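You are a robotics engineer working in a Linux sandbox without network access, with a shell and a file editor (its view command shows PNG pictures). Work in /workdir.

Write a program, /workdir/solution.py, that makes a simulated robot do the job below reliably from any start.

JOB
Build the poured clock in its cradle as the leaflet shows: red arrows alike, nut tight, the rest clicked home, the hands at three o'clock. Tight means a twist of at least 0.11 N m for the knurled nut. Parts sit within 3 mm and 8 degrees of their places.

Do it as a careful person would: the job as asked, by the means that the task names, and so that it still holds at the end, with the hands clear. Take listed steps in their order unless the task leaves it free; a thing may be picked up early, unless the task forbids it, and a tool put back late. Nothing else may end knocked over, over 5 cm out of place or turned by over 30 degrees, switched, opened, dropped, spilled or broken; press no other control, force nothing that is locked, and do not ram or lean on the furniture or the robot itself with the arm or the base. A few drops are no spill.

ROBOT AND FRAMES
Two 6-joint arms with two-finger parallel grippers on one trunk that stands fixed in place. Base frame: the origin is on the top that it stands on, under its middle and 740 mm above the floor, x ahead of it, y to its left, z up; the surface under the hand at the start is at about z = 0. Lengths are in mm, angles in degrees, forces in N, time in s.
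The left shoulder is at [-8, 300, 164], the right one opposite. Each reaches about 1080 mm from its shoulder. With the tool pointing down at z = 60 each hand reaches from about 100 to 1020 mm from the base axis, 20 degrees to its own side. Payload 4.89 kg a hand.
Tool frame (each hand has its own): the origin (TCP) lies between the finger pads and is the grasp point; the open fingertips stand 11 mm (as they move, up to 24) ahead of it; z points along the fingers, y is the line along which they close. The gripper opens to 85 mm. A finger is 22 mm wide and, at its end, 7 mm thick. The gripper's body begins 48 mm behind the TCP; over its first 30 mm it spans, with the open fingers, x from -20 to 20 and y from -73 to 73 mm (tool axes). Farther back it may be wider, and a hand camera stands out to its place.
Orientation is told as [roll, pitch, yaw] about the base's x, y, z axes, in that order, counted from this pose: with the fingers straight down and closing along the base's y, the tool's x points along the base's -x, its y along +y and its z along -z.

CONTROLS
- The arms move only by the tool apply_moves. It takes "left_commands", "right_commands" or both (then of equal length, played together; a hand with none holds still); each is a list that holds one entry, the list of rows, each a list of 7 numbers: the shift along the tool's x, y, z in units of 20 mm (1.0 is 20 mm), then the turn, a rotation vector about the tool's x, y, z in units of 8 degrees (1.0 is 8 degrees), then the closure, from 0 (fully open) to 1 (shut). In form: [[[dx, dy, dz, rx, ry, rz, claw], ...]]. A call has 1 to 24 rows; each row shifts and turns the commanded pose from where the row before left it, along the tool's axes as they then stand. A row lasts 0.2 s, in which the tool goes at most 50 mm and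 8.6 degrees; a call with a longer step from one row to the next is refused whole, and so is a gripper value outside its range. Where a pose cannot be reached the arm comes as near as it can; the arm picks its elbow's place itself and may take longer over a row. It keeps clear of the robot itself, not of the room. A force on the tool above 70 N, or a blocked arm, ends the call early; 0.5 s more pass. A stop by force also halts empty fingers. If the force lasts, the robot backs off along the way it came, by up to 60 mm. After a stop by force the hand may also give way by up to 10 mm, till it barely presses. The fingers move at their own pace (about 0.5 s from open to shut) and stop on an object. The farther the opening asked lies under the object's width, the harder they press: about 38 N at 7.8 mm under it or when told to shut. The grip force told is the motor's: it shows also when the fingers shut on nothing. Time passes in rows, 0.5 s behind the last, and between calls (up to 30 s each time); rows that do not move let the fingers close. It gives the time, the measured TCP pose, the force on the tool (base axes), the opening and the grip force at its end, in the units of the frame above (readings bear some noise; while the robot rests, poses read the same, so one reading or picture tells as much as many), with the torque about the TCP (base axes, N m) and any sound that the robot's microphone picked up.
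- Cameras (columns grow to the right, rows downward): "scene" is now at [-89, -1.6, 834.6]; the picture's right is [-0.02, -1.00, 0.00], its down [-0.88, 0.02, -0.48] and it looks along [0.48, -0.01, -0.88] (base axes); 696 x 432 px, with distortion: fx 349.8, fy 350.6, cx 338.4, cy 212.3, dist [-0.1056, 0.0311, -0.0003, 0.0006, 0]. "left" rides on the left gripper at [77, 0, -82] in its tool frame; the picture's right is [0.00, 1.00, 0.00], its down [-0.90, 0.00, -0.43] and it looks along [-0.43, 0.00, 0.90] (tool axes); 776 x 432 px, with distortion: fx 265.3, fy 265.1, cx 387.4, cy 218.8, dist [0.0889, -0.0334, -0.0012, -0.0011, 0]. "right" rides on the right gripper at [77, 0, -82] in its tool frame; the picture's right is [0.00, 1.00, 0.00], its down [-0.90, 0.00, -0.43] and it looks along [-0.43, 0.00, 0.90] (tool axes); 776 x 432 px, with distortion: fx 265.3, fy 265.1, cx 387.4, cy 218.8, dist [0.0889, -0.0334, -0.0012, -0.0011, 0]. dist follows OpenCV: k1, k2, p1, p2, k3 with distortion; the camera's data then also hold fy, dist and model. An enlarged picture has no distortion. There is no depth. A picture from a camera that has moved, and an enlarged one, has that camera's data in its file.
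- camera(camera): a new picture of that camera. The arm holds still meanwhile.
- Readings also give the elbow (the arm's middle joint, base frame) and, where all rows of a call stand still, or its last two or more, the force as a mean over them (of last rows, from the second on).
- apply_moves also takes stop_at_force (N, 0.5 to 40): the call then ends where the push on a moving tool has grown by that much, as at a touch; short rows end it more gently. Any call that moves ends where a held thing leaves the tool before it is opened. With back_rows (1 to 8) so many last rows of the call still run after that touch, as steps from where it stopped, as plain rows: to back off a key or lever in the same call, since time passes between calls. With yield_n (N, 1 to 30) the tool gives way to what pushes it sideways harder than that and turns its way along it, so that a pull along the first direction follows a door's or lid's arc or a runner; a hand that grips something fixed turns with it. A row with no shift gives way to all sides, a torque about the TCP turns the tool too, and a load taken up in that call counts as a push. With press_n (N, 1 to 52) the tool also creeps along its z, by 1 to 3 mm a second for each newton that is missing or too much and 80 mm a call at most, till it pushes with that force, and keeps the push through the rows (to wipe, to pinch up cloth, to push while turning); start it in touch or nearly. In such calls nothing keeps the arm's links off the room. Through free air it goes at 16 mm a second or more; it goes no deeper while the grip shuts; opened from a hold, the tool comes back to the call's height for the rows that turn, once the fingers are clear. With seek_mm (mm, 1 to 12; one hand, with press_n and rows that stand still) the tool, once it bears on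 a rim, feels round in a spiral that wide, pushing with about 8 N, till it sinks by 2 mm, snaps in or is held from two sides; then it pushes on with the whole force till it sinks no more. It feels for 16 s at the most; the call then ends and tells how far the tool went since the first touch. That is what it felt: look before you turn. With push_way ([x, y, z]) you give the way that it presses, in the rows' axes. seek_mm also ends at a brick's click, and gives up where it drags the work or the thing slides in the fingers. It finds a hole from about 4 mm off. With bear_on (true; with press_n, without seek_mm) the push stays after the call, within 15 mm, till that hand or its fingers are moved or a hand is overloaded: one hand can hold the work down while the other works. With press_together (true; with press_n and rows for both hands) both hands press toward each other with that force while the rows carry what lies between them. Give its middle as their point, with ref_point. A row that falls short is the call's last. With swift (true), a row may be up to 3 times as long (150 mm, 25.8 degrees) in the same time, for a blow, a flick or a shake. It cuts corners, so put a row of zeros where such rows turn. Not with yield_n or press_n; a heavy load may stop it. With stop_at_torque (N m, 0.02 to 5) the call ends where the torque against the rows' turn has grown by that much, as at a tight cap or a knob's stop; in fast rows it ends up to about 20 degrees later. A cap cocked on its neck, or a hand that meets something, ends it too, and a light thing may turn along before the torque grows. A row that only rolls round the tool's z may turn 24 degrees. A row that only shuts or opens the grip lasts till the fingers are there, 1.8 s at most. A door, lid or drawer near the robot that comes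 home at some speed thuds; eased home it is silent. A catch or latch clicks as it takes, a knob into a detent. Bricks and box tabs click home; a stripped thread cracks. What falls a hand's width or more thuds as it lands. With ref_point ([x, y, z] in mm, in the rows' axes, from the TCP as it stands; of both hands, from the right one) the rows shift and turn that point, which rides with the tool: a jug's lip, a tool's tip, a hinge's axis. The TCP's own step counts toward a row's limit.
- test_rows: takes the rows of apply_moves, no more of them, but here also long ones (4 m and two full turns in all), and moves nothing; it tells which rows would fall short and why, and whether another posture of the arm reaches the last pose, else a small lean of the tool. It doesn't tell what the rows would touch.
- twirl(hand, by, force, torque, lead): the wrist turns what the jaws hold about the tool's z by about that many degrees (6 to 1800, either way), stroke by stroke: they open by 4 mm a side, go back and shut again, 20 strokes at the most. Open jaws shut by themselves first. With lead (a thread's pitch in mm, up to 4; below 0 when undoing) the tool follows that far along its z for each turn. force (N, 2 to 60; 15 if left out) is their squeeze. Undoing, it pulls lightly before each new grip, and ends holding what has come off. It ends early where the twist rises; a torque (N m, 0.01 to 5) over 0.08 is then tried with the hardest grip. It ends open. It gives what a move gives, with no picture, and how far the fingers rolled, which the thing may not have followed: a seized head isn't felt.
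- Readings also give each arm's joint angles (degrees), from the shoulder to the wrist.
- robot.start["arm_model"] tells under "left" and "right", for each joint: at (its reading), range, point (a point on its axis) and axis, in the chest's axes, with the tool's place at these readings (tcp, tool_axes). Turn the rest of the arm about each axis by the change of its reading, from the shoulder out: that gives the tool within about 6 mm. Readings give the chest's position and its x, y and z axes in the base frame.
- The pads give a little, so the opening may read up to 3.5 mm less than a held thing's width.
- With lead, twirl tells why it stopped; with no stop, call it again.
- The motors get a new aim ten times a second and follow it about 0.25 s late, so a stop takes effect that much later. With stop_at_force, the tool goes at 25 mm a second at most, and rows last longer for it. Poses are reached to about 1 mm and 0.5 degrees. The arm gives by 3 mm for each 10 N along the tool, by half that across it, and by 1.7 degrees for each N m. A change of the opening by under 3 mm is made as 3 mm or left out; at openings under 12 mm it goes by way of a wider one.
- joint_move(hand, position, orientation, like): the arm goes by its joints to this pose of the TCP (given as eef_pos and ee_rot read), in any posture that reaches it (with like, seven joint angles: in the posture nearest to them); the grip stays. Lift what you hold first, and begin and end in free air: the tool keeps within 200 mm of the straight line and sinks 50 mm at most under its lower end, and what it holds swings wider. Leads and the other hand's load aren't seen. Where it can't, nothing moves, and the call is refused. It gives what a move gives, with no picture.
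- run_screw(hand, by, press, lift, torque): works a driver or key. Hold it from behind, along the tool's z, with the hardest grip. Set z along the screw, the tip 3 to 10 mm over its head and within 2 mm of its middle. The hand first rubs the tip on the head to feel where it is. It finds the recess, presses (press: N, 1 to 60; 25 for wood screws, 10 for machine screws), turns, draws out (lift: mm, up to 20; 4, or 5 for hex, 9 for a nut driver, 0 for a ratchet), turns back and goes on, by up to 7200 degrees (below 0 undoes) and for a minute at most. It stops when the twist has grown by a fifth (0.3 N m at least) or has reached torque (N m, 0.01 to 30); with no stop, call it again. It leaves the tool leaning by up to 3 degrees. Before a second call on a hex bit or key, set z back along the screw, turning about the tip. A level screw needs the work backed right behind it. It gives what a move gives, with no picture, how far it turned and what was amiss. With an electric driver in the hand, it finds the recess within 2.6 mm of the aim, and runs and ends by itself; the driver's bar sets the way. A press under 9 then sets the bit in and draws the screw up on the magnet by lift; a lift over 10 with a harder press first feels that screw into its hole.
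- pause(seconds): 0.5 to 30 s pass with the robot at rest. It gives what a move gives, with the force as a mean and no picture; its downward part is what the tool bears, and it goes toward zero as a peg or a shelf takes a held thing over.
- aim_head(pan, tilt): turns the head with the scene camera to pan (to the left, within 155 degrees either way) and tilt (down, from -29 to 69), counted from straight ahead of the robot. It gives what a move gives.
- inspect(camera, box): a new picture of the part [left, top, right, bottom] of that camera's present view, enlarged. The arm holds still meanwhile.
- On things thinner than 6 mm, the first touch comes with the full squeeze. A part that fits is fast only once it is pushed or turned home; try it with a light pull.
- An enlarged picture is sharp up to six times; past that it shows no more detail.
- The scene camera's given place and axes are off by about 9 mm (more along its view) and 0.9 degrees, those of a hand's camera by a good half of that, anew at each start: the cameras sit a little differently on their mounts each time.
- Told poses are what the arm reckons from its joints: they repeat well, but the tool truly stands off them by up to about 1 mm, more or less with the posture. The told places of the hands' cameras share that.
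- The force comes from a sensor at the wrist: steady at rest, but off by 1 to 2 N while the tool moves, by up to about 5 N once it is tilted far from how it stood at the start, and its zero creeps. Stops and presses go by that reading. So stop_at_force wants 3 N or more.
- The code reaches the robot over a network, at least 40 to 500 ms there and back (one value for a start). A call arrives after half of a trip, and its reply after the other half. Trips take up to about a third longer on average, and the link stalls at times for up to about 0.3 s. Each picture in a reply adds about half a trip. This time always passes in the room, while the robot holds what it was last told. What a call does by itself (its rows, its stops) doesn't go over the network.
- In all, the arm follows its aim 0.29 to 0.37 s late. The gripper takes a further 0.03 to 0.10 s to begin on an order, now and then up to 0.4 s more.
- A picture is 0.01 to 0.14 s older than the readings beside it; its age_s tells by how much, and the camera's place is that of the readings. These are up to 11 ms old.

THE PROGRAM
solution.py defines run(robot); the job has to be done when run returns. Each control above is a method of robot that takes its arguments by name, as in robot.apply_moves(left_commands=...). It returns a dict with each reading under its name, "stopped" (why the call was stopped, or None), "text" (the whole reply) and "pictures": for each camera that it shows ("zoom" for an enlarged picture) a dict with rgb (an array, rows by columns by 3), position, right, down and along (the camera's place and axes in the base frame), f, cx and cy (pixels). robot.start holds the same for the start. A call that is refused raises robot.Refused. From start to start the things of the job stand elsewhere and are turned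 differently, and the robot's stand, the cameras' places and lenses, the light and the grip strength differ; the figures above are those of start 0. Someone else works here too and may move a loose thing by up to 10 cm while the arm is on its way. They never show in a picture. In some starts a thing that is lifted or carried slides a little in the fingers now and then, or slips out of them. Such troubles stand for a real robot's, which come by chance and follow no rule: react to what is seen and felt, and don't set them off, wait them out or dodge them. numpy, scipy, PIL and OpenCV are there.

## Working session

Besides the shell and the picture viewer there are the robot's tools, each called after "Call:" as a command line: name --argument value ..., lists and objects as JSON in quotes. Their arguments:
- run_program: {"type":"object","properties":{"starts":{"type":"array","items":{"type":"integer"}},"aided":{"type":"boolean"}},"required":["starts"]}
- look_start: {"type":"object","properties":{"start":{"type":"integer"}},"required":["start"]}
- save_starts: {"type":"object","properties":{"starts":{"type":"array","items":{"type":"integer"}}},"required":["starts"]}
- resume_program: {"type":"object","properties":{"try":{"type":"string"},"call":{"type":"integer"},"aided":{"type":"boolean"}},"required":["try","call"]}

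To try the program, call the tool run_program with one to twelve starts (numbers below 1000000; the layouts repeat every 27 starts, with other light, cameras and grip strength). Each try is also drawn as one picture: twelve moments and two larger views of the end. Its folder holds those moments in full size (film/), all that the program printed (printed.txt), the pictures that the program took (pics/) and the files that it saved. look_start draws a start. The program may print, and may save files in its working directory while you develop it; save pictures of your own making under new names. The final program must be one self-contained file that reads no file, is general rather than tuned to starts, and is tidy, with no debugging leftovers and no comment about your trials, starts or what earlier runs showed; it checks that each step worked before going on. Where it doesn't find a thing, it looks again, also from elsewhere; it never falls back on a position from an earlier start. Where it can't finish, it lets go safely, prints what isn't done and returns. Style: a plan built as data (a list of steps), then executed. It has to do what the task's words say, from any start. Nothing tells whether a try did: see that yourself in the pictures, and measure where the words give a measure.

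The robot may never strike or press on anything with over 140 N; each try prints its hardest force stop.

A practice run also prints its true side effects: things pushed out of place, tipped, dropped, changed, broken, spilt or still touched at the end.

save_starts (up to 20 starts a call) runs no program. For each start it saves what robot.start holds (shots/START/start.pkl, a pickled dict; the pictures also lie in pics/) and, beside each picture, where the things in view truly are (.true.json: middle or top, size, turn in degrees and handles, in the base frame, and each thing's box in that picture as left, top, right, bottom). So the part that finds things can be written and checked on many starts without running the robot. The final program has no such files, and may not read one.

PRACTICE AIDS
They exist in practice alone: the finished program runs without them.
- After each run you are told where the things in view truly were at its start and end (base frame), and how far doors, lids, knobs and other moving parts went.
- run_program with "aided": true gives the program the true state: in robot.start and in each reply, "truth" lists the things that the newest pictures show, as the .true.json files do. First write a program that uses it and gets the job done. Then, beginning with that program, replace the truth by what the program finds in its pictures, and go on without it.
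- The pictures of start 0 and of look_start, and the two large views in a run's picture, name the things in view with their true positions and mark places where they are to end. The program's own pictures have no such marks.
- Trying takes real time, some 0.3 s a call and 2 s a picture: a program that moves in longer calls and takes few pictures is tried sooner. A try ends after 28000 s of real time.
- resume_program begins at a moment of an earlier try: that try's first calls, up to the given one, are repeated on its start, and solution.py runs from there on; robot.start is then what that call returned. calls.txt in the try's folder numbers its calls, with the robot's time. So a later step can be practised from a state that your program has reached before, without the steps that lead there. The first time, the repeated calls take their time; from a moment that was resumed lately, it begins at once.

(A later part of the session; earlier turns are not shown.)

View /workdir/tmp/a.png

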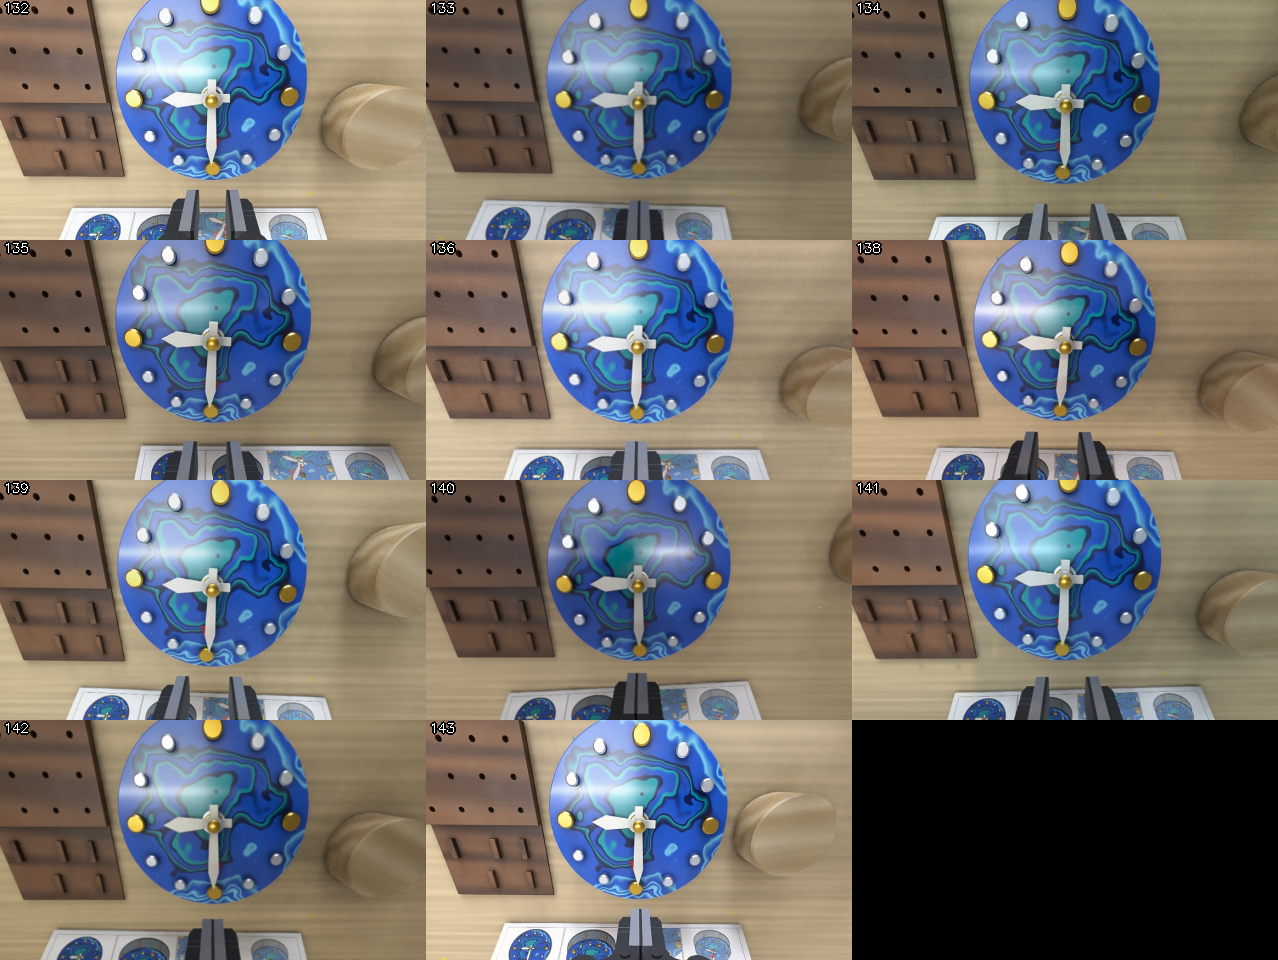

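Call:
run_program --starts '[144,145,146,147,148,149,150,151,152,153,154,155]'

```text
start 144: the program ran to its end; ended at 2501 s after 1203 calls; force stops 0; side effects: none; picture: runs/051_start144/film.png
truly, at the start (base frame, mm): clock movement middle [136.0, 210.0, 28.0], turned -15.0 degrees; poured clock face middle [395.0, 228.0, 65.0], turned -13.0 degrees; dial washer middle [431.0, -272.0, 10.0], turned -107.0 degrees; knurled nut middle [334.0, -448.0, 4.0], turned -160.0 degrees; large hour marker middle [339.0, -298.0, 7.0], turned -176.0 degrees; large hour marker middle [382.0, -360.0, 8.0], turned 44.0 degrees; large hour marker middle [252.0, 82.0, 8.0], turned -73.0 degrees; large hour marker middle [392.0, 70.0, 17.0], turned -117.0 degrees; small hour marker middle [540.0, -199.0, 7.0], turned -91.0 degrees; small hour marker middle [243.0, -70.0, 7.0], turned 68.0 degrees; small hour marker middle [487.0, -47.0, 7.0], turned -134.0 degrees; small hour marker middle [496.0, 129.0, 7.0], turned -3.0 degrees; small hour marker middle [502.0, 91.0, 7.0], turned 36.0 degrees; small hour marker middle [200.0, -90.0, 7.0], turned 98.0 degrees; small hour marker middle [482.0, -102.0, 7.0], turned -108.0 degrees; small hour marker middle [233.0, 141.0, 7.0], turned -96.0 degrees
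truly, at the end (base frame, mm): poured clock face middle [359.0, 10.0, 64.0], turned -91.0 degrees; dial washer middle [359.0, 10.0, 70.0], turned -73.0 degrees; knurled nut middle [359.0, 9.0, 76.0], turned -169.0 degrees; large hour marker middle [439.0, 8.0, 70.0], turned 106.0 degrees; large hour marker middle [361.0, 90.0, 70.0], turned 57.0 degrees; large hour marker middle [358.0, -70.0, 70.0], turned -47.0 degrees; large hour marker middle [279.0, 11.0, 70.0], turned -56.0 degrees; small hour marker middle [398.0, -60.0, 70.0], turned -90.0 degrees; small hour marker middle [318.0, -59.0, 70.0], turned -109.0 degrees; small hour marker middle [291.0, 51.0, 70.0], turned 70.0 degrees; small hour marker middle [320.0, 80.0, 70.0], turned 88.0 degrees; small hour marker middle [429.0, 49.0, 70.0], turned 89.0 degrees; small hour marker middle [428.0, -31.0, 70.0], turned -78.0 degrees; small hour marker middle [289.0, -29.0, 70.0], turned 70.0 degrees; small hour marker middle [400.0, 78.0, 70.0], turned 90.0 degrees; short hour hand middle [359.0, -7.0, 85.0], turned -91.0 degrees
3  DONE
real 3852 s

start 145: the program ran to its end; ended at 2571 s after 1167 calls; force stops 0; side effects: none; picture: runs/051_start145/film.png
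truly, at the start (base frame, mm): clock movement middle [248.0, 195.0, 28.0], turned 178.0 degrees; poured clock face middle [428.0, 232.0, 65.0], turned -25.0 degrees; dial washer middle [425.0, -263.0, 12.0], turned -84.0 degrees; knurled nut middle [269.0, -334.0, 8.0], turned -86.0 degrees; large hour marker middle [268.0, -93.0, 8.0], turned -141.0 degrees; large hour marker middle [274.0, -40.0, 17.0], turned -154.0 degrees; large hour marker middle [326.0, 66.0, 17.0], turned -124.0 degrees; small hour marker middle [509.0, 91.0, 7.0], turned -49.0 degrees; small hour marker middle [165.0, -194.0, 7.0], turned -4.0 degrees; small hour marker middle [420.0, -29.0, 16.0], turned -16.0 degrees; small hour marker middle [438.0, 10.0, 16.0], turned -113.0 degrees; small hour marker middle [186.0, -4.0, 7.0], turned 112.0 degrees; small hour marker middle [440.0, -432.0, 7.0], turned 47.0 degrees; small hour marker middle [530.0, -268.0, 7.0], turned -58.0 degrees; short hour hand middle [410.0, -180.0, 15.0], turned -90.0 degrees; long minute hand middle [460.0, -190.0, 15.0], turned 180.0 degrees
truly, at the end (base frame, mm): clock movement middle [361.0, 10.0, 72.0], turned -90.0 degrees; poured clock face middle [361.0, 10.0, 64.0], turned -87.0 degrees; dial washer middle [361.0, 10.0, 70.0], turned -99.0 degrees; knurled nut middle [361.0, 10.0, 76.0], turned -86.0 degrees; large hour marker middle [357.0, 90.0, 70.0], turned -164.0 degrees; large hour marker middle [441.0, 14.0, 70.0], turned -146.0 degrees; large hour marker middle [281.0, 6.0, 70.0], turned -38.0 degrees; large hour marker middle [365.0, -70.0, 70.0], turned 132.0 degrees; small hour marker middle [398.0, 81.0, 70.0], turned 96.0 degrees; small hour marker middle [428.0, 53.0, 70.0],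 turned 95.0 degrees; small hour marker middle [294.0, -34.0, 70.0], turned -62.0 degrees; small hour marker middle [318.0, 77.0, 70.0], turned 44.0 degrees; small hour marker middle [432.0, -27.0, 70.0], turned -85.0 degrees; small hour marker middle [290.0, 46.0, 70.0], turned -75.0 degrees; small hour marker middle [325.0, -61.0, 70.0], turned -102.0 degrees; small hour marker middle [404.0, -57.0, 70.0], turned -81.0 degrees
1  DONE
real 3943 s

start 146: the program ran to its end; ended at 3616 s after 1528 calls; force stops 0; side effects: none; picture: runs/051_start146/film.png
truly, at the start (base frame, mm): clock movement middle [180.0, 348.0, 28.0], turned 155.0 degrees; poured clock face middle [381.0, 339.0, 65.0], turned -38.0 degrees; dial washer middle [433.0, -164.0, 10.0], turned -99.0 degrees; knurled nut middle [244.0, -126.0, 4.0], turned 18.0 degrees; large hour marker middle [387.0, -351.0, 8.0], turned -6.0 degrees; large hour marker middle [100.0, 122.0, 8.0], turned -71.0 degrees; large hour marker middle [253.0, 8.0, 8.0], turned -18.0 degrees; large hour marker middle [398.0, -237.0, 8.0], turned 51.0 degrees; small hour marker middle [190.0, 89.0, 7.0], turned 142.0 degrees; small hour marker middle [498.0, -85.0, 6.0], turned -24.0 degrees; small hour marker middle [361.0, 153.0, 16.0], turned -81.0 degrees; small hour marker middle [464.0, 196.0, 7.0], turned 177.0 degrees; small hour marker middle [92.0, -132.0, 7.0], turned -76.0 degrees; small hour marker middle [181.0, -43.0, 7.0], turned -158.0 degrees; small hour marker middle [402.0, -278.0, 7.0], turned 75.0 degrees; small hour marker middle [224.0, 75.0, 7.0], turned 83.0 degrees
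truly, at the end (base frame, mm): poured clock face middle [360.0, 109.0, 64.0], turned -92.0 degrees; dial washer middle [360.0, 109.0, 70.0], turned -107.0 degrees; knurled nut middle [360.0, 110.0, 76.0], turned 13.0 degrees; large hour marker middle [440.0, 107.0, 70.0], turned -1.0 degrees; large hour marker middle [357.0, 29.0, 70.0], turned -69.0 degrees; large hour marker middle [280.0, 112.0, 70.0], turned -13.0 degrees; large hour marker middle [363.0, 189.0, 70.0], turned 58.0 degrees; small hour marker middle [402.0, 177.0, 70.0], turned 92.0 degrees; small hour marker middle [318.0, 41.0, 70.0], turned -135.0 degrees; small hour marker middle [322.0, 180.0, 70.0], turned 17.0 degrees; small hour marker middle [289.0, 71.0, 70.0], turned -101.0 degrees; small hour marker middle [428.0, 67.0, 70.0], turned -90.0 degrees; small hour marker middle [431.0, 147.0, 70.0], turned -101.0 degrees; small hour marker middle [398.0, 39.0, 70.0], turned -101.0 degrees; small hour marker middle [292.0, 151.0, 70.0], turned 109.0 degrees; short hour hand middle [360.0, 94.0, 85.0], turned -93.0 degrees
2  DONE
real 5064 s

start 147: the program ran to its end; ended at 2652 s after 1313 calls; force stops 0; side effects: none; picture: runs/051_start147/film.png
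truly, at the start (base frame, mm): clock movement middle [166.0, 156.0, 28.0], turned 100.0 degrees; poured clock face middle [358.0, 343.0, 65.0], turned -13.0 degrees; dial washer middle [354.0, -213.0, 14.0], turned -97.0 degrees; knurled nut middle [48.0, -185.0, 4.0], turned -168.0 degrees; large hour marker middle [303.0, 114.0, 17.0], turned 155.0 degrees; large hour marker middle [353.0, 104.0, 17.0], turned 135.0 degrees; large hour marker middle [378.0, 8.0, 17.0], turned -158.0 degrees; large hour marker middle [252.0, 94.0, 17.0], turned 43.0 degrees; small hour marker middle [413.0, -227.0, 11.0], turned -86.0 degrees; small hour marker middle [85.0, -69.0, 7.0], turned 0.0 degrees; small hour marker middle [328.0, -373.0, 7.0], turned -152.0 degrees; small hour marker middle [116.0, -244.0, 7.0], turned 167.0 degrees; small hour marker middle [476.0, -260.0, 7.0], turned -84.0 degrees; small hour marker middle [413.0, 148.0, 7.0], turned 131.0 degrees; small hour marker middle [130.0, 21.0, 7.0], turned 4.0 degrees; small hour marker middle [461.0, 24.0, 7.0], turned 161.0 degrees
truly, at the end (base frame, mm): poured clock face middle [311.0, 60.0, 64.0], turned -90.0 degrees; dial washer middle [311.0, 61.0, 70.0], turned -99.0 degrees; knurled nut middle [311.0, 61.0, 76.0], turned 131.0 degrees; large hour marker middle [311.0, -20.0, 70.0], turned 71.0 degrees; large hour marker middle [231.0, 60.0, 70.0], turned 94.0 degrees; large hour marker middle [391.0, 60.0, 70.0], turned 178.0 degrees; large hour marker middle [310.0, 140.0, 70.0], turned 36.0 degrees; small hour marker middle [351.0, -9.0, 70.0], turned -89.0 degrees; small hour marker middle [241.0, 20.0, 70.0], turned -95.0 degrees; small hour marker middle [271.0, -9.0, 70.0], turned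 -71.0 degrees; small hour marker middle [241.0, 100.0, 70.0], turned 120.0 degrees; small hour marker middle [380.0, 20.0, 70.0], turned -89.0 degrees; small hour marker middle [270.0, 129.0, 70.0], turned 113.0 degrees; small hour marker middle [350.0, 130.0, 70.0], turned 101.0 degrees; small hour marker middle [380.0, 100.0, 70.0], turned 91.0 degrees; short hour hand middle [311.0, 45.0, 85.0], turned -89.0 degrees
3  DONE
real 3964 s

start 148: the program ran to its end; ended at 3216 s after 1649 calls; force stops 0; side effects: none; picture: runs/051_start148/film.png
truly, at the start (base frame, mm): clock movement middle [86.0, 214.0, 28.0], turned 143.0 degrees; poured clock face middle [379.0, 421.0, 65.0], turned -60.0 degrees; dial washer middle [382.0, -163.0, 10.0], turned -88.0 degrees; knurled nut middle [78.0, -33.0, 4.0], turned 102.0 degrees; large hour marker middle [201.0, -377.0, 8.0], turned 88.0 degrees; large hour marker middle [248.0, 111.0, 17.0], turned -70.0 degrees; large hour marker middle [118.0, 60.0, 8.0], turned -106.0 degrees; large hour marker middle [216.0, 14.0, 8.0], turned 142.0 degrees; small hour marker middle [229.0, 234.0, 7.0], turned 36.0 degrees; small hour marker middle [332.0, -237.0, 7.0], turned 2.0 degrees; small hour marker middle [464.0, -22.0, 7.0], turned -129.0 degrees; small hour marker middle [333.0, 160.0, 16.0], turned -134.0 degrees; small hour marker middle [162.0, -76.0, 7.0], turned -146.0 degrees; small hour marker middle [451.0, -157.0, 7.0], turned 168.0 degrees; small hour marker middle [469.0, -287.0, 7.0], turned -111.0 degrees; small hour marker middle [314.0, -272.0, 7.0], turned -105.0 degrees
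truly, at the end (base frame, mm): poured clock face middle [311.0, 111.0, 64.0], turned -88.0 degrees; dial washer middle [311.0, 110.0, 70.0], turned -85.0 degrees; knurled nut middle [310.0, 110.0, 76.0], turned 40.0 degrees; large hour marker middle [308.0, 191.0, 70.0], turned -44.0 degrees; large hour marker middle [231.0, 108.0, 70.0], turned -59.0 degrees; large hour marker middle [391.0, 113.0, 70.0], turned -78.0 degrees; large hour marker middle [313.0, 31.0, 70.0], turned 119.0 degrees; small hour marker middle [273.0, 40.0, 70.0], turned -95.0 degrees; small hour marker middle [349.0, 181.0, 70.0], turned 107.0 degrees; small hour marker middle [269.0, 179.0, 70.0], turned 111.0 degrees; small hour marker middle [379.0, 153.0, 70.0], turned -100.0 degrees; small hour marker middle [243.0, 69.0, 70.0], turned -114.0 degrees; small hour marker middle [381.0, 73.0, 70.0], turned -92.0 degrees; small hour marker middle [353.0, 43.0, 70.0], turned -100.0 degrees; short hour hand middle [362.0, -97.0, 15.0], turned -85.0 degrees; long minute hand middle [401.0, -90.0, 15.0], turned 179.0 degrees
5  a part slipped out of the fingers
CAP
real 4980 s

start 149: the program ran to its end; ended at 2557 s after 1240 calls; force stops 0; side effects: none; picture: runs/051_start149/film.png
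truly, at the start (base frame, mm): clock movement middle [226.0, 23.0, 28.0], turned -124.0 degrees; poured clock face middle [351.0, 333.0, 65.0], turned -56.0 degrees; dial washer middle [417.0, -162.0, 14.0], turned -74.0 degrees; knurled nut middle [314.0, -260.0, 8.0], turned 24.0 degrees; large hour marker middle [424.0, -19.0, 8.0], turned 63.0 degrees; large hour marker middle [419.0, -245.0, 8.0], turned -28.0 degrees; large hour marker middle [118.0, -129.0, 8.0], turned 69.0 degrees; large hour marker middle [193.0, -48.0, 8.0], turned 73.0 degrees; small hour marker middle [486.0, 162.0, 7.0], turned 162.0 degrees; small hour marker middle [362.0, -269.0, 7.0], turned -50.0 degrees; small hour marker middle [468.0, -176.0, 11.0], turned 111.0 degrees; small hour marker middle [148.0, -310.0, 7.0], turned -132.0 degrees; small hour marker middle [190.0, -140.0, 7.0], turned -121.0 degrees; small hour marker middle [113.0, -65.0, 7.0], turned 129.0 degrees; small hour marker middle [429.0, 44.0, 16.0], turned 38.0 degrees; small hour marker middle [488.0, 248.0, 7.0], turned -122.0 degrees
truly, at the end (base frame, mm): poured clock face middle [360.0, 109.0, 64.0], turned -89.0 degrees; dial washer middle [360.0, 109.0, 70.0], turned -63.0 degrees; knurled nut middle [361.0, 109.0, 76.0], turned 16.0 degrees; large hour marker middle [361.0, 29.0, 70.0], turned 87.0 degrees; large hour marker middle [440.0, 110.0, 70.0], turned -20.0 degrees; large hour marker middle [280.0, 108.0, 70.0], turned 76.0 degrees; large hour marker middle [359.0, 189.0, 70.0], turned 79.0 degrees; small hour marker middle [292.0, 68.0, 70.0], turned -80.0 degrees; small hour marker middle [430.0, 70.0, 70.0], turned -89.0 degrees; small hour marker middle [321.0, 39.0, 70.0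], turned -89.0 degrees; small hour marker middle [319.0, 178.0, 70.0], turned 70.0 degrees; small hour marker middle [401.0, 40.0, 70.0], turned -102.0 degrees; small hour marker middle [291.0, 148.0, 70.0], turned 108.0 degrees; small hour marker middle [429.0, 150.0, 70.0], turned 76.0 degrees; small hour marker middle [399.0, 179.0, 70.0], turned 96.0 degrees; short hour hand middle [361.0, 93.0, 85.0], turned -89.0 degrees
5  DONE
real 3769 s

start 150: the program ran to its end; ended at 2513 s after 1122 calls; force stops 0; side effects: none; picture: runs/051_start150/film.png
truly, at the start (base frame, mm): clock movement middle [99.0, 118.0, 28.0], turned 110.0 degrees; poured clock face middle [299.0, 334.0, 65.0], turned -66.0 degrees; dial washer middle [362.0, -215.0, 14.0], turned -94.0 degrees; knurled nut middle [211.0, -290.0, 8.0], turned 74.0 degrees; large hour marker middle [75.0, -220.0, 8.0], turned 77.0 degrees; large hour marker middle [355.0, 37.0, 17.0], turned 75.0 degrees; large hour marker middle [452.0, -23.0, 8.0], turned 117.0 degrees; large hour marker middle [173.0, 0.0, 8.0], turned 154.0 degrees; small hour marker middle [285.0, 119.0, 16.0], turned 101.0 degrees; small hour marker middle [381.0, -284.0, 7.0], turned 66.0 degrees; small hour marker middle [502.0, -224.0, 7.0], turned -24.0 degrees; small hour marker middle [91.0, -106.0, 7.0], turned 40.0 degrees; small hour marker middle [206.0, -43.0, 7.0], turned -177.0 degrees; small hour marker middle [169.0, -68.0, 7.0], turned -167.0 degrees; small hour marker middle [189.0, 121.0, 7.0], turned -150.0 degrees; short hour hand middle [364.0, -131.0, 15.0], turned -88.0 degrees
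truly, at the end (base frame, mm): poured clock face middle [310.0, 59.0, 64.0], turned -90.0 degrees; dial washer middle [310.0, 59.0, 70.0], turned -95.0 degrees; knurled nut middle [310.0, 59.0, 76.0], turned 32.0 degrees; large hour marker middle [311.0, -21.0, 70.0], turned 101.0 degrees; large hour marker middle [230.0, 59.0, 70.0], turned 82.0 degrees; large hour marker middle [390.0, 60.0, 70.0], turned 123.0 degrees; large hour marker middle [310.0, 139.0, 70.0], turned 146.0 degrees; small hour marker middle [350.0, 129.0, 70.0], turned 120.0 degrees; small hour marker middle [380.0, 100.0, 70.0], turned -89.0 degrees; small hour marker middle [271.0, -10.0, 70.0], turned -89.0 degrees; small hour marker middle [241.0, 19.0, 70.0], turned -92.0 degrees; small hour marker middle [241.0, 99.0, 70.0], turned -72.0 degrees; small hour marker middle [380.0, 20.0, 70.0], turned -89.0 degrees; small hour marker middle [351.0, -10.0, 70.0], turned -89.0 degrees; small hour marker middle [270.0, 129.0, 70.0], turned 76.0 degrees; short hour hand middle [310.0, 43.0, 85.0], turned -90.0 degrees
1  DONE
real 3638 s

start 151: the program ran to its end; ended at 2549 s after 1197 calls; force stops 0; side effects: none; picture: runs/051_start151/film.png
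truly, at the start (base frame, mm): clock movement middle [199.0, 365.0, 28.0], turned -168.0 degrees; poured clock face middle [416.0, 399.0, 65.0], turned -34.0 degrees; dial washer middle [430.0, -69.0, 11.0], turned -100.0 degrees; knurled nut middle [466.0, -124.0, 4.0], turned -41.0 degrees; large hour marker middle [214.0, 137.0, 8.0], turned -161.0 degrees; large hour marker middle [105.0, -27.0, 8.0], turned -28.0 degrees; large hour marker middle [403.0, 88.0, 8.0], turned 99.0 degrees; large hour marker middle [434.0, 222.0, 17.0], turned -121.0 degrees; small hour marker middle [459.0, -272.0, 7.0], turned 24.0 degrees; small hour marker middle [381.0, 142.0, 16.0], turned 19.0 degrees; small hour marker middle [244.0, -155.0, 8.0], turned -158.0 degrees; small hour marker middle [162.0, -15.0, 7.0], turned 173.0 degrees; small hour marker middle [301.0, 77.0, 6.0], turned -95.0 degrees; small hour marker middle [254.0, -250.0, 7.0], turned 164.0 degrees; small hour marker middle [120.0, 98.0, 7.0], turned -57.0 degrees; small hour marker middle [226.0, -43.0, 7.0], turned 61.0 degrees
truly, at the end (base frame, mm): clock movement middle [361.0, 210.0, 72.0], turned 180.0 degrees; poured clock face middle [360.0, 211.0, 64.0], turned -91.0 degrees; dial washer middle [361.0, 211.0, 70.0], turned -90.0 degrees; knurled nut middle [361.0, 210.0, 76.0], turned -48.0 degrees; large hour marker middle [359.0, 131.0, 70.0], turned -153.0 degrees; large hour marker middle [362.0, 291.0, 70.0], turned 157.0 degrees; large hour marker middle [440.0, 209.0, 70.0], turned 166.0 degrees; large hour marker middle [280.0, 212.0, 70.0], turned -83.0 degrees; small hour marker middle [429.0, 169.0, 70.0], turned -86.0 degrees; small hour marker middle [319.0, 142.0, 70.0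], turned -108.0 degrees; small hour marker middle [322.0, 281.0, 70.0], turned -75.0 degrees; small hour marker middle [399.0, 141.0, 70.0], turned -139.0 degrees; small hour marker middle [292.0, 252.0, 70.0], turned 80.0 degrees; small hour marker middle [430.0, 249.0, 70.0], turned 90.0 degrees; small hour marker middle [402.0, 279.0, 70.0], turned 80.0 degrees; small hour marker middle [290.0, 172.0, 70.0], turned -135.0 degrees
2  DONE
real 3935 s

start 152: the program ran to its end; ended at 2764 s after 1169 calls; force stops 2, the hardest at 77 N; side effects: none; picture: runs/051_start152/film.png
truly, at the start (base frame, mm): clock movement middle [152.0, -57.0, 28.0], turned 26.0 degrees; poured clock face middle [306.0, 172.0, 65.0], turned -52.0 degrees; dial washer middle [433.0, -316.0, 10.0], turned -102.0 degrees; knurled nut middle [210.0, -300.0, 4.0], turned 112.0 degrees; large hour marker middle [484.0, -162.0, 8.0], turned -29.0 degrees; large hour marker middle [489.0, -81.0, 8.0], turned -166.0 degrees; large hour marker middle [374.0, -401.0, 8.0], turned 94.0 degrees; small hour marker middle [171.0, -130.0, 7.0], turned -39.0 degrees; small hour marker middle [215.0, -118.0, 7.0], turned 173.0 degrees; small hour marker middle [391.0, -490.0, 7.0], turned -47.0 degrees; small hour marker middle [302.0, -30.0, 16.0], turned -6.0 degrees; small hour marker middle [196.0, 117.0, 7.0], turned 107.0 degrees; small hour marker middle [422.0, -61.0, 16.0], turned 26.0 degrees; small hour marker middle [308.0, -375.0, 11.0], turned 141.0 degrees; small hour marker middle [313.0, -89.0, 16.0], turned -107.0 degrees; short hour hand middle [399.0, -237.0, 15.0], turned -91.0 degrees
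truly, at the end (base frame, mm): poured clock face middle [359.0, -39.0, 64.0], turned -90.0 degrees; dial washer middle [359.0, -39.0, 70.0], turned -164.0 degrees; knurled nut middle [359.0, -39.0, 76.0], turned -91.0 degrees; large hour marker middle [359.0, -119.0, 70.0], turned -167.0 degrees; large hour marker middle [279.0, -39.0, 70.0], turned -24.0 degrees; large hour marker middle [439.0, -40.0, 70.0], turned -173.0 degrees; large hour marker middle [360.0, 41.0, 70.0], turned 87.0 degrees; small hour marker middle [319.0, -108.0, 70.0], turned -45.0 degrees; small hour marker middle [399.0, -109.0, 70.0], turned -90.0 degrees; small hour marker middle [428.0, -80.0, 70.0], turned -92.0 degrees; small hour marker middle [320.0, 30.0, 70.0], turned 111.0 degrees; small hour marker middle [400.0, 30.0, 70.0], turned 92.0 degrees; small hour marker middle [429.0, 0.0, 70.0], turned 121.0 degrees; small hour marker middle [290.0, -79.0, 70.0], turned 74.0 degrees; small hour marker middle [291.0, 1.0, 70.0], turned 73.0 degrees; short hour hand middle [359.0, -55.0, 85.0], turned -91.0 degrees
3  DONE
real 4033 s

start 153: the program ran to its end; ended at 3605 s after 1517 calls; force stops 0; side effects: none; picture: runs/051_start153/film.png
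truly, at the start (base frame, mm): clock movement middle [223.0, 411.0, 28.0], turned -52.0 degrees; poured clock face middle [441.0, 388.0, 65.0], turned -13.0 degrees; dial washer middle [424.0, -163.0, 12.0], turned -84.0 degrees; knurled nut middle [200.0, -197.0, 4.0], turned 88.0 degrees; large hour marker middle [496.0, -168.0, 8.0], turned -105.0 degrees; large hour marker middle [441.0, -299.0, 8.0], turned 128.0 degrees; large hour marker middle [247.0, 6.0, 8.0], turned 53.0 degrees; small hour marker middle [492.0, 156.0, 7.0], turned -145.0 degrees; small hour marker middle [357.0, 34.0, 16.0], turned 60.0 degrees; small hour marker middle [461.0, -231.0, 7.0], turned -57.0 degrees; small hour marker middle [468.0, 79.0, 6.0], turned -24.0 degrees; small hour marker middle [401.0, 139.0, 16.0], turned -113.0 degrees; short hour hand middle [410.0, -80.0, 15.0], turned -90.0 degrees; long minute hand middle [463.0, -97.0, 15.0], turned -178.0 degrees; centre cap middle [511.0, -296.0, 5.0], turned 120.0 degrees; drying block middle [441.0, 388.0, 30.0], turned -63.0 degrees
truly, at the end (base frame, mm): clock movement middle [359.0, 109.0, 72.0], turned -90.0 degrees; poured clock face middle [359.0, 109.0, 64.0], turned -90.0 degrees; dial washer middle [359.0, 109.0, 70.0], turned -122.0 degrees; knurled nut middle [359.0, 109.0, 76.0], turned 67.0 degrees; large hour marker middle [439.0, 109.0, 70.0], turned -49.0 degrees; large hour marker middle [360.0, 189.0, 70.0], turned -101.0 degrees; large hour marker middle [279.0, 110.0, 70.0], turned 130.0 degrees; large hour marker middle [359.0, 29.0, 70.0], turned 55.0 degrees; small hour marker middle [290.0, 70.0, 70.0], turned -70.0 degrees; small hour marker middle [320.0, 179.0, 70.0], turned 100.0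 degrees; small hour marker middle [319.0, 40.0, 70.0], turned -111.0 degrees; small hour marker middle [290.0, 150.0, 70.0], turned 109.0 degrees; small hour marker middle [428.0, 69.0, 70.0], turned -79.0 degrees; small hour marker middle [399.0, 40.0, 70.0], turned -138.0 degrees; small hour marker middle [400.0, 178.0, 70.0], turned 160.0 degrees; small hour marker middle [429.0, 149.0, 70.0], turned 70.0 degrees
6  found no hour hand that can be picked up
CAP
real 5043 s

start 154: the program ran to its end; ended at 2643 s after 1330 calls; force stops 0; side effects: none; picture: runs/051_start154/film.png
truly, at the start (base frame, mm): clock movement middle [80.0, 157.0, 28.0], turned -177.0 degrees; poured clock face middle [349.0, 352.0, 65.0], turned -53.0 degrees; dial washer middle [366.0, -215.0, 14.0], turned -93.0 degrees; knurled nut middle [65.0, -82.0, 4.0], turned -8.0 degrees; large hour marker middle [405.0, 194.0, 8.0], turned -41.0 degrees; large hour marker middle [364.0, -319.0, 8.0], turned 139.0 degrees; large hour marker middle [183.0, 20.0, 8.0], turned -120.0 degrees; large hour marker middle [453.0, 31.0, 8.0], turned -78.0 degrees; small hour marker middle [412.0, -214.0, 11.0], turned -105.0 degrees; small hour marker middle [411.0, -45.0, 7.0], turned 77.0 degrees; small hour marker middle [86.0, -250.0, 7.0], turned -73.0 degrees; small hour marker middle [131.0, -7.0, 7.0], turned -68.0 degrees; small hour marker middle [176.0, -196.0, 7.0], turned -150.0 degrees; small hour marker middle [158.0, -65.0, 7.0], turned -120.0 degrees; small hour marker middle [464.0, -77.0, 7.0], turned 95.0 degrees; small hour marker middle [373.0, 29.0, 16.0], turned -96.0 degrees
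truly, at the end (base frame, mm): poured clock face middle [311.0, 60.0, 64.0], turned -88.0 degrees; dial washer middle [311.0, 59.0, 70.0], turned -90.0 degrees; knurled nut middle [311.0, 60.0, 76.0], turned -21.0 degrees; large hour marker middle [391.0, 63.0, 70.0], turned -47.0 degrees; large hour marker middle [308.0, 139.0, 70.0], turned 134.0 degrees; large hour marker middle [231.0, 56.0, 70.0], turned -105.0 degrees; large hour marker middle [314.0, -20.0, 70.0], turned -68.0 degrees; small hour marker middle [354.0, -8.0, 70.0], turned -76.0 degrees; small hour marker middle [243.0, 17.0, 70.0], turned -72.0 degrees; small hour marker middle [240.0, 97.0, 70.0], turned -118.0 degrees; small hour marker middle [274.0, -11.0, 70.0], turned -84.0 degrees; small hour marker middle [348.0, 130.0, 70.0], turned 90.0 degrees; small hour marker middle [379.0, 102.0, 70.0], turned -92.0 degrees; small hour marker middle [382.0, 22.0, 70.0], turned -100.0 degrees; small hour marker middle [268.0, 127.0, 70.0], turned -13.0 degrees; short hour hand middle [311.0, 44.0, 85.0], turned -87.0 degrees
2  DONE
real 3937 s

start 155: the program ran to its end; ended at 3772 s after 1704 calls; force stops 0; side effects: none; picture: runs/051_start155/film.png
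truly, at the start (base frame, mm): clock movement middle [67.0, 160.0, 28.0], turned 7.0 degrees; poured clock face middle [321.0, 253.0, 65.0], turned -18.0 degrees; dial washer middle [310.0, -265.0, 14.0], turned -90.0 degrees; knurled nut middle [367.0, -373.0, 4.0], turned 158.0 degrees; large hour marker middle [244.0, -36.0, 17.0], turned 92.0 degrees; large hour marker middle [70.0, -79.0, 8.0], turned 153.0 degrees; large hour marker middle [95.0, -215.0, 8.0], turned 48.0 degrees; large hour marker middle [396.0, 132.0, 8.0], turned -122.0 degrees; small hour marker middle [112.0, -57.0, 7.0], turned -172.0 degrees; small hour marker middle [397.0, 45.0, 7.0], turned -114.0 degrees; small hour marker middle [389.0, -9.0, 7.0], turned -56.0 degrees; small hour marker middle [297.0, 121.0, 8.0], turned 91.0 degrees; small hour marker middle [268.0, 67.0, 16.0], turned -45.0 degrees; small hour marker middle [371.0, -81.0, 7.0], turned -164.0 degrees; small hour marker middle [182.0, 1.0, 16.0], turned 40.0 degrees; small hour marker middle [218.0, 176.0, 7.0], turned 58.0 degrees
truly, at the end (base frame, mm): poured clock face middle [261.0, 10.0, 64.0], turned -91.0 degrees; dial washer middle [261.0, 10.0, 70.0], turned -76.0 degrees; knurled nut middle [261.0, 10.0, 76.0], turned 159.0 degrees; large hour marker middle [181.0, 11.0, 70.0], turned 86.0 degrees; large hour marker middle [262.0, 90.0, 70.0], turned 25.0 degrees; large hour marker middle [260.0, -70.0, 70.0], turned 47.0 degrees; large hour marker middle [341.0, 9.0, 70.0], turned -125.0 degrees; small hour marker middle [330.0, -30.0, 70.0], turned 112.0 degrees; small hour marker middle [192.0, 51.0, 70.0], turned 71.0 degrees; small hour marker middle [220.0, -59.0, 70.0], turned -115.0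 degrees; small hour marker middle [330.0, 50.0, 70.0], turned 43.0 degrees; small hour marker middle [301.0, 79.0, 70.0], turned 71.0 degrees; small hour marker middle [191.0, -29.0, 70.0], turned 71.0 degrees; small hour marker middle [300.0, -59.0, 70.0], turned -110.0 degrees; small hour marker middle [221.0, 80.0, 70.0], turned -89.0 degrees; short hour hand middle [261.0, -6.0, 85.0], turned -90.0 degrees
4  DONE
real 5507 s
```

```bash
cd /workdir; for s in 148 152 153; do echo == $s; grep -n "^!!" runs/051_start$s/log.txt | cut -c1-190; done; cat dev/st.sh; n=$(grep -n "^!!" runs/051_start148/log.txt | tail -1 | cut -d: -f1); for n in $(grep -n "^!!" runs/051_start148/log.txt | cut -d: -f1); do sed -n "$((n-3)),$((n))p" runs/051_start148/log.txt | cut -c1-220; done
```

```text
== 148
402:!! lay the movement in the nest: a part slipped out of the fingers
923:!! check that the red arrows are still alike: the large markers do not all show in their places
977:!! click small marker 1 of 8 home: the fingers did not get hold of the small marker
1258:!! click small marker 5 of 8 home: a part slipped out of the fingers
1321:!! click small marker 5 of 8 home: a part slipped out of the fingers
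== 152
392:!! move aside what the face would cover: the right hand was held up: stopped in row 3 (right hand): the force on the tool passed its limit at 74 N (the readings are from after the stop);
560:!! put the washer on the shaft: the washer is no longer where it was
== 153
585:!! screw the nut tight: a part slipped out of the fingers
772:!! click large marker 1 of 4 home: a part slipped out of the fingers
1046:!! click small marker 1 of 8 home: the small marker is no longer where it was
1637:!! click the hour hand on, pointing at three: a part slipped out of the fingers
1825:!! click the hour hand on, pointing at three: found no hour hand that can be picked up
2068:!! click the hour hand on, pointing at three: found no hour hand that can be picked up
#!/bin/bash
# st.sh DIR [from-step] [to-step] : the main events
awk -v a=${2:-0} -v b=${3:-99} '/^STEP/{on=($2>=a&&$2<=b)} on' $1/log.txt | grep -E '^(STEP|>> (grasp|hand|search|put)|<< (feel|bring|set_a|nudge|exam|find_f|find_b|still_there F)|!!|Traceback)' | sed -e 's/small marker/sm/g; s/large marker/lg/g; s/<< examine/ex/; s/^!! [^:]*:/!!/' | awk '{k=$0; gsub(/[0-9.]+s$/,"",k); if(k!=p) print; p=k}' | cut -c1-${W:-120}
>> bring_over 
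273 test_ t=  every row is in reach
274 apply t=530.5  R12 p[140.4 190.9 145.0] r[0.4 -0.4 61.9] F[-1.0 0.1 0.1] g0.0/27 stopped in row 5 (right hand): the held thing left the tool; the commanded pose is now the measured one
!! lay the movement in the nest: a part slipped out of the fingers
650 apply t=1427.7  L24 p[402.1 417.5 333.8] r[0.5 0.1 29.5] F[-1.4 0.9 1.1] g0.0/25 
651 apply t=1430.2  L9 p[325.0 153.3 236.2] r[0.4 -0.3 70.0] F[-0.9 -1.2 0.2] g0.0/24 
652 inspe t= {'camera': 'left'} 
!! check that the red arrows are still alike: the large markers do not all show in their places
686 apply t=1499.1 {'stop_at_force': 4.0} R9 p[241.0 241.2 28.6] r[-0.1 0.5 32.4] F[-0.6 1.3 1.5] g11.9/0 stopped in row 9 (right hand): the force on the tool changed by as much as was asked; the commanded pose now lies 
687 apply t=1500.0  R1 p[241.2 241.2 28.8] r[0.0 0.4 32.4] F[-0.6 1.0 1.5] g11.9/0 
688 apply t=1501.7  R5 p[241.4 240.5 70.4] r[0.0 0.4 32.4] F[-0.4 1.0 0.8] g11.9/0 
!! click small marker 1 of 8 home: the fingers did not get hold of the small marker
903 apply t=1945.1 {'stop_at_force': 4.0} L9 p[416.1 230.9 24.8] r[-0.2 0.3 -4.1] F[-1.2 0.8 1.2] g14.9/0 
904 apply t=1946.2  L1 p[416.1 231.0 24.9] r[-0.2 0.3 -4.1] F[-1.2 0.8 1.2] g5.9/33 
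905 apply t=1947.9  L4 p[415.5 231.2 49.8] r[-0.2 0.3 -4.1] F[-1.1 0.5 0.3] g0.0/28 stopped in row 4 (left hand): the held thing left the tool; the commanded pose is now the measured one
!! click small marker 5 of 8 home: a part slipped out of the fingers
953 apply t=2055.4  R17 p[-123.9 -820.5 547.9] r[0.0 -0.1 0.1] F[-0.7 0.3 1.0] g15.8/0 
954 test_ t=  every row is in reach
955 apply t=2057.4  L17 p[308.2 239.4 145.1] r[-30.7 0.1 -0.3] F[-2.7 0.6 -0.2] g0.0/28 heard: thud|stopped in row 6 (left hand): the held thing left the tool; the commanded pose is now the measured one
!! click small marker 5 of 8 home: a part slipped out of the fingers
```

View /workdir/runs/051_start153/film.png

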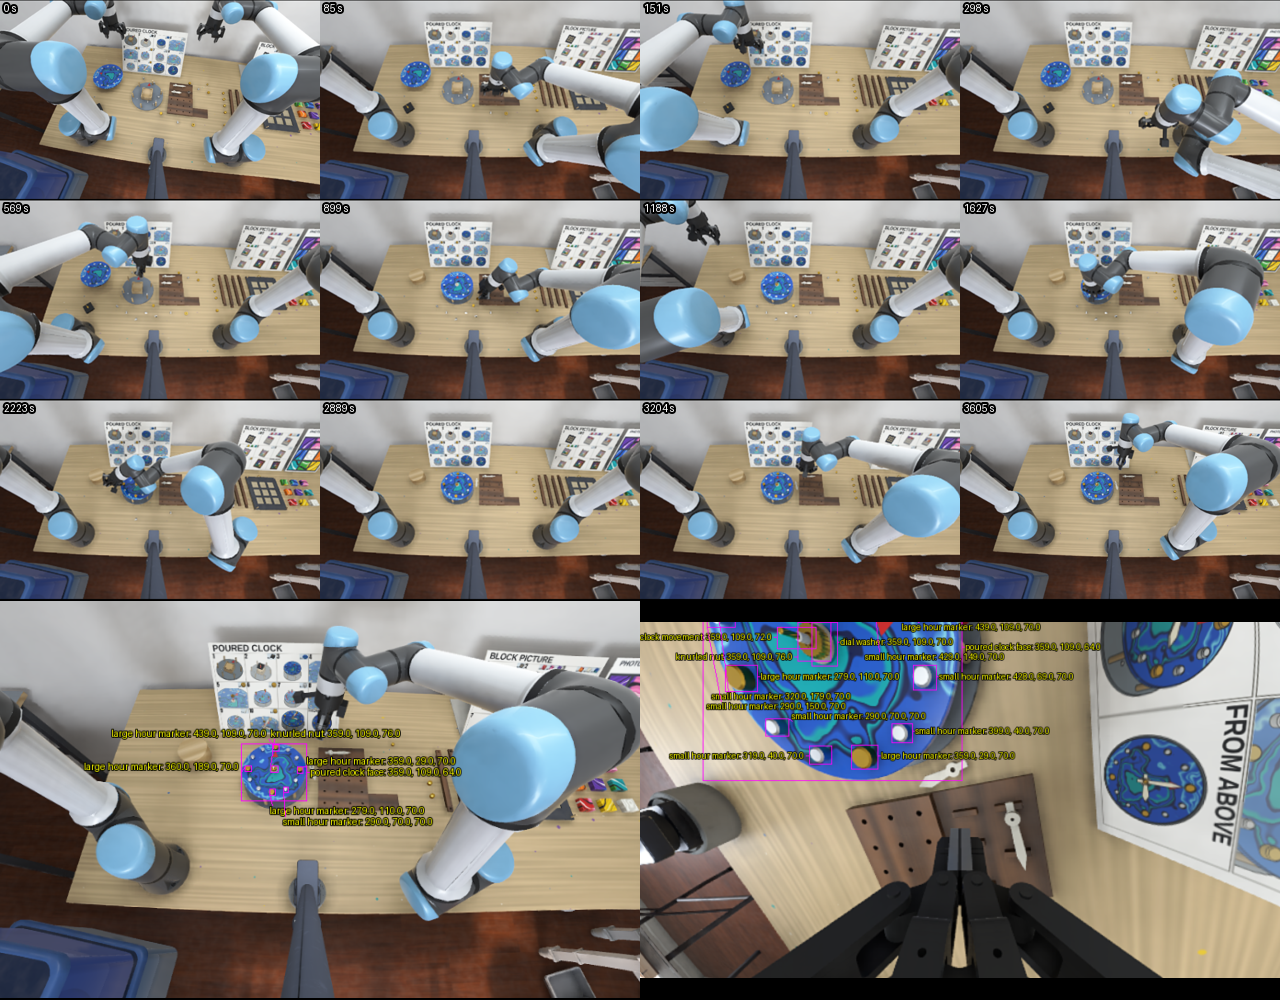

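```bash
cd /workdir && dev/st.sh runs/051_start153 21 21 | head -24; sed -n 1634,1637p runs/051_start153/log.txt | cut -c1-200; echo; sed -n 380,400p runs/051_start152/log.txt | cut -c1-260; echo; dev/st.sh runs/051_start148 19 19 | head -30; sed -n 1310,1318p runs/051_start148/log.txt | cut -c1-200
```

```text
STEP 21 1164 click the hour hand on, pointing at three real3839 cpu424
ex hour hand [409.5 -80.0 15.4] t3 b-90 fit0.81 40s
>> grasp right hour hand [409.5 -80.0 15.4] t3 b-90 fit0.81 w16.0 gap25 skew0.0 lean0 held[-0.0 0.0 25.5] at[409.5 -64.0
!! a part slipped out of the fingers
>> search hour hand
ex hour hand [415.0 -17.0 2.5] t170 b-61 fit0.81 21s
<< set_aside False 2s
<< nudge True 22s
>> search hour hand
ex hour hand [415.0 -16.8 2.9] t167 b-69 fit0.79 40s
<< set_aside False 2s
<< nudge True 30s
>> search hour hand
ex hour hand [415.0 -16.8 2.9] t168 b-69 fit0.78 25s
<< set_aside False 1s
<< nudge True 23s
>> search hour hand
ex hour hand [415.5 -13.4 3.0] t166 b-64 fit0.78 24s
<< set_aside False 2s
<< nudge True 35s
>> search hour hand
ex hour hand [414.8 -13.4 2.9] t167 b-60 fit0.76 18s
<< set_aside False 1s
<< nudge True 31s
>> bring_over 
1183 test_ t=  every row is in reach
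1184 apply t=2702.7  R15 p[394.7 -16.6 147.8] r[-0.2 0.1 89.8] F[-1.2 -1.1 -0.4] g0.0/30 heard: thud|stopped in row 7 (right hand): the held thing left the tool; the commanded pose is now the measured
!! click the hour hand on, pointing at three: a part slipped out of the fingers

252 test_ t=  every row is in reach
253 apply t=542.4  R16 p[295.6 -106.9 77.8] r[0.1 -24.0 89.7] F[-0.7 -0.1 -1.8] g23.7/0 
>> still_there 
254 inspe t= {'camera': 'right'} 
<< still_there True 1s
>> grasp right small marker [296.1 -83.2 17.3] t179 b-102 fit0.29 w13.0 gap22 skew0.0 lean24 held[2.3 -0.0 18.7] at[296.1 -88.6 36.5]
255 apply t=546.1 {'stop_at_force': 4.0} R10 p[296.5 -88.5 36.0] r[0.1 -23.9 89.7] F[-0.5 -0.6 -1.8] g23.7/0 
256 apply t=547.5  R1 p[295.4 -88.0 35.3] r[-0.4 -24.0 89.6] F[-4.1 0.6 -1.5] g9.6/34 
257 apply t=549.4  R4 p[294.9 -87.1 36.6] r[0.9 -25.4 89.6] F[-1.8 -1.5 -1.9] g9.9/31 stops so far: 1, the hardest at 77 N|stopped in row 4 (right hand): the force on the tool passed its limit at 77 N (the readings are from after the stop); the commanded pose 
>> put_down right
258 test_ t=  every row is in reach
259 apply t=552.3  R24 p[294.7 -84.7 40.7] r[1.6 -25.8 89.5] F[-1.3 1.8 -0.1] g5.6/33 stops so far: 2, the hardest at 77 N|stopped in row 3 (right hand): the force on the tool passed its limit at 74 N (the readings are from after the stop); the commanded pose 
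!! move aside what the face would cover: the right hand was held up: stopped in row 3 (right hand): the force on the tool passed its limit at 74 N (the readings are from after the stop); the commanded pose is now the measured one
>> put_down right
260 test_ t=  every row is in reach
261 apply t=555.0  R24 p[294.1 -85.7 129.0] r[1.5 -25.9 89.4] F[-1.3 -0.1 -2.4] g0.0/29 stops so far: 2, the hardest at 77 N|stopped in row 3 (right hand): the held thing left the tool; the commanded pose is now the measured one
262 apply t=556.5  R1 p[294.1 -85.6 129.1] r[1.6 -25.9 89.4] F[-1.1 -0.3 -2.5] g22.1/0 stops so far: 2, the hardest at 77 N
263 apply t=558.3  R4 p[293.9 -85.5 163.8] r[1.6 -25.9 89.4] F[-1.4 -0.4 -2.0] g22.1/0 stops so far: 2, the hardest at 77 N
264 test_ t=  every row is in reach
265 apply t=564.5  R24 p[209.2 -833.6 540.7] r[-0.1 -0.2 -0.2] F[-0.2 0.0 -0.5] g22.1/0 stops so far: 2, the hardest at 77 N
266 apply t=567.4  R9 p[-127.6 -818.8 549.8] r[-0.1 -0.2 -0.2] F[0.2 -0.1 -0.6] g22.1/0 stops so far: 2, the hardest at 77 N

STEP 19 1199 click sm 8 of 8 home real3777 cpu474
>> search sm
ex None 13s
>> search sm
ex None 38s
>> search sm
ex None 39s
>> search sm
Traceback (most recent call last):
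946 apply t=2040.1  L8 p[339.9 344.0 133.2] r[-44.8 0.2 -0.2] F[-3.0 1.8 -0.4] g24.1/0 
947 apply t=2042.2 {'stop_at_force': 4.0} L7 p[339.1 319.2 108.7] r[-44.8 0.2 -0.2] F[-4.3 1.5 0.0] g24.1/0 
948 apply t=2043.2  L1 p[339.1 319.3 108.8] r[-44.8 0.2 -0.2] F[-4.0 1.4 -0.1] g12.9/34 
949 apply t=2044.3  R1 p[339.6 277.3 93.6] r[-0.3 45.1 -90.1] F[-4.5 0.8 1.6] g15.8/0 
950 apply t=2045.6  R3 p[340.0 236.3 122.8] r[-0.3 45.1 -90.1] F[-4.1 1.1 1.7] g15.8/0 
>> bring_over 
951 test_ t=  every row is in reach
952 apply t=2051.3  R24 p[442.3 -641.2 416.9] r[0.2 0.0 0.1] F[-0.7 0.8 0.8] g15.8/0 
953 apply t=2055.4  R17 p[-123.9 -820.5 547.9] r[0.0 -0.1 0.1] F[-0.7 0.3 1.0] g15.8/0 
```

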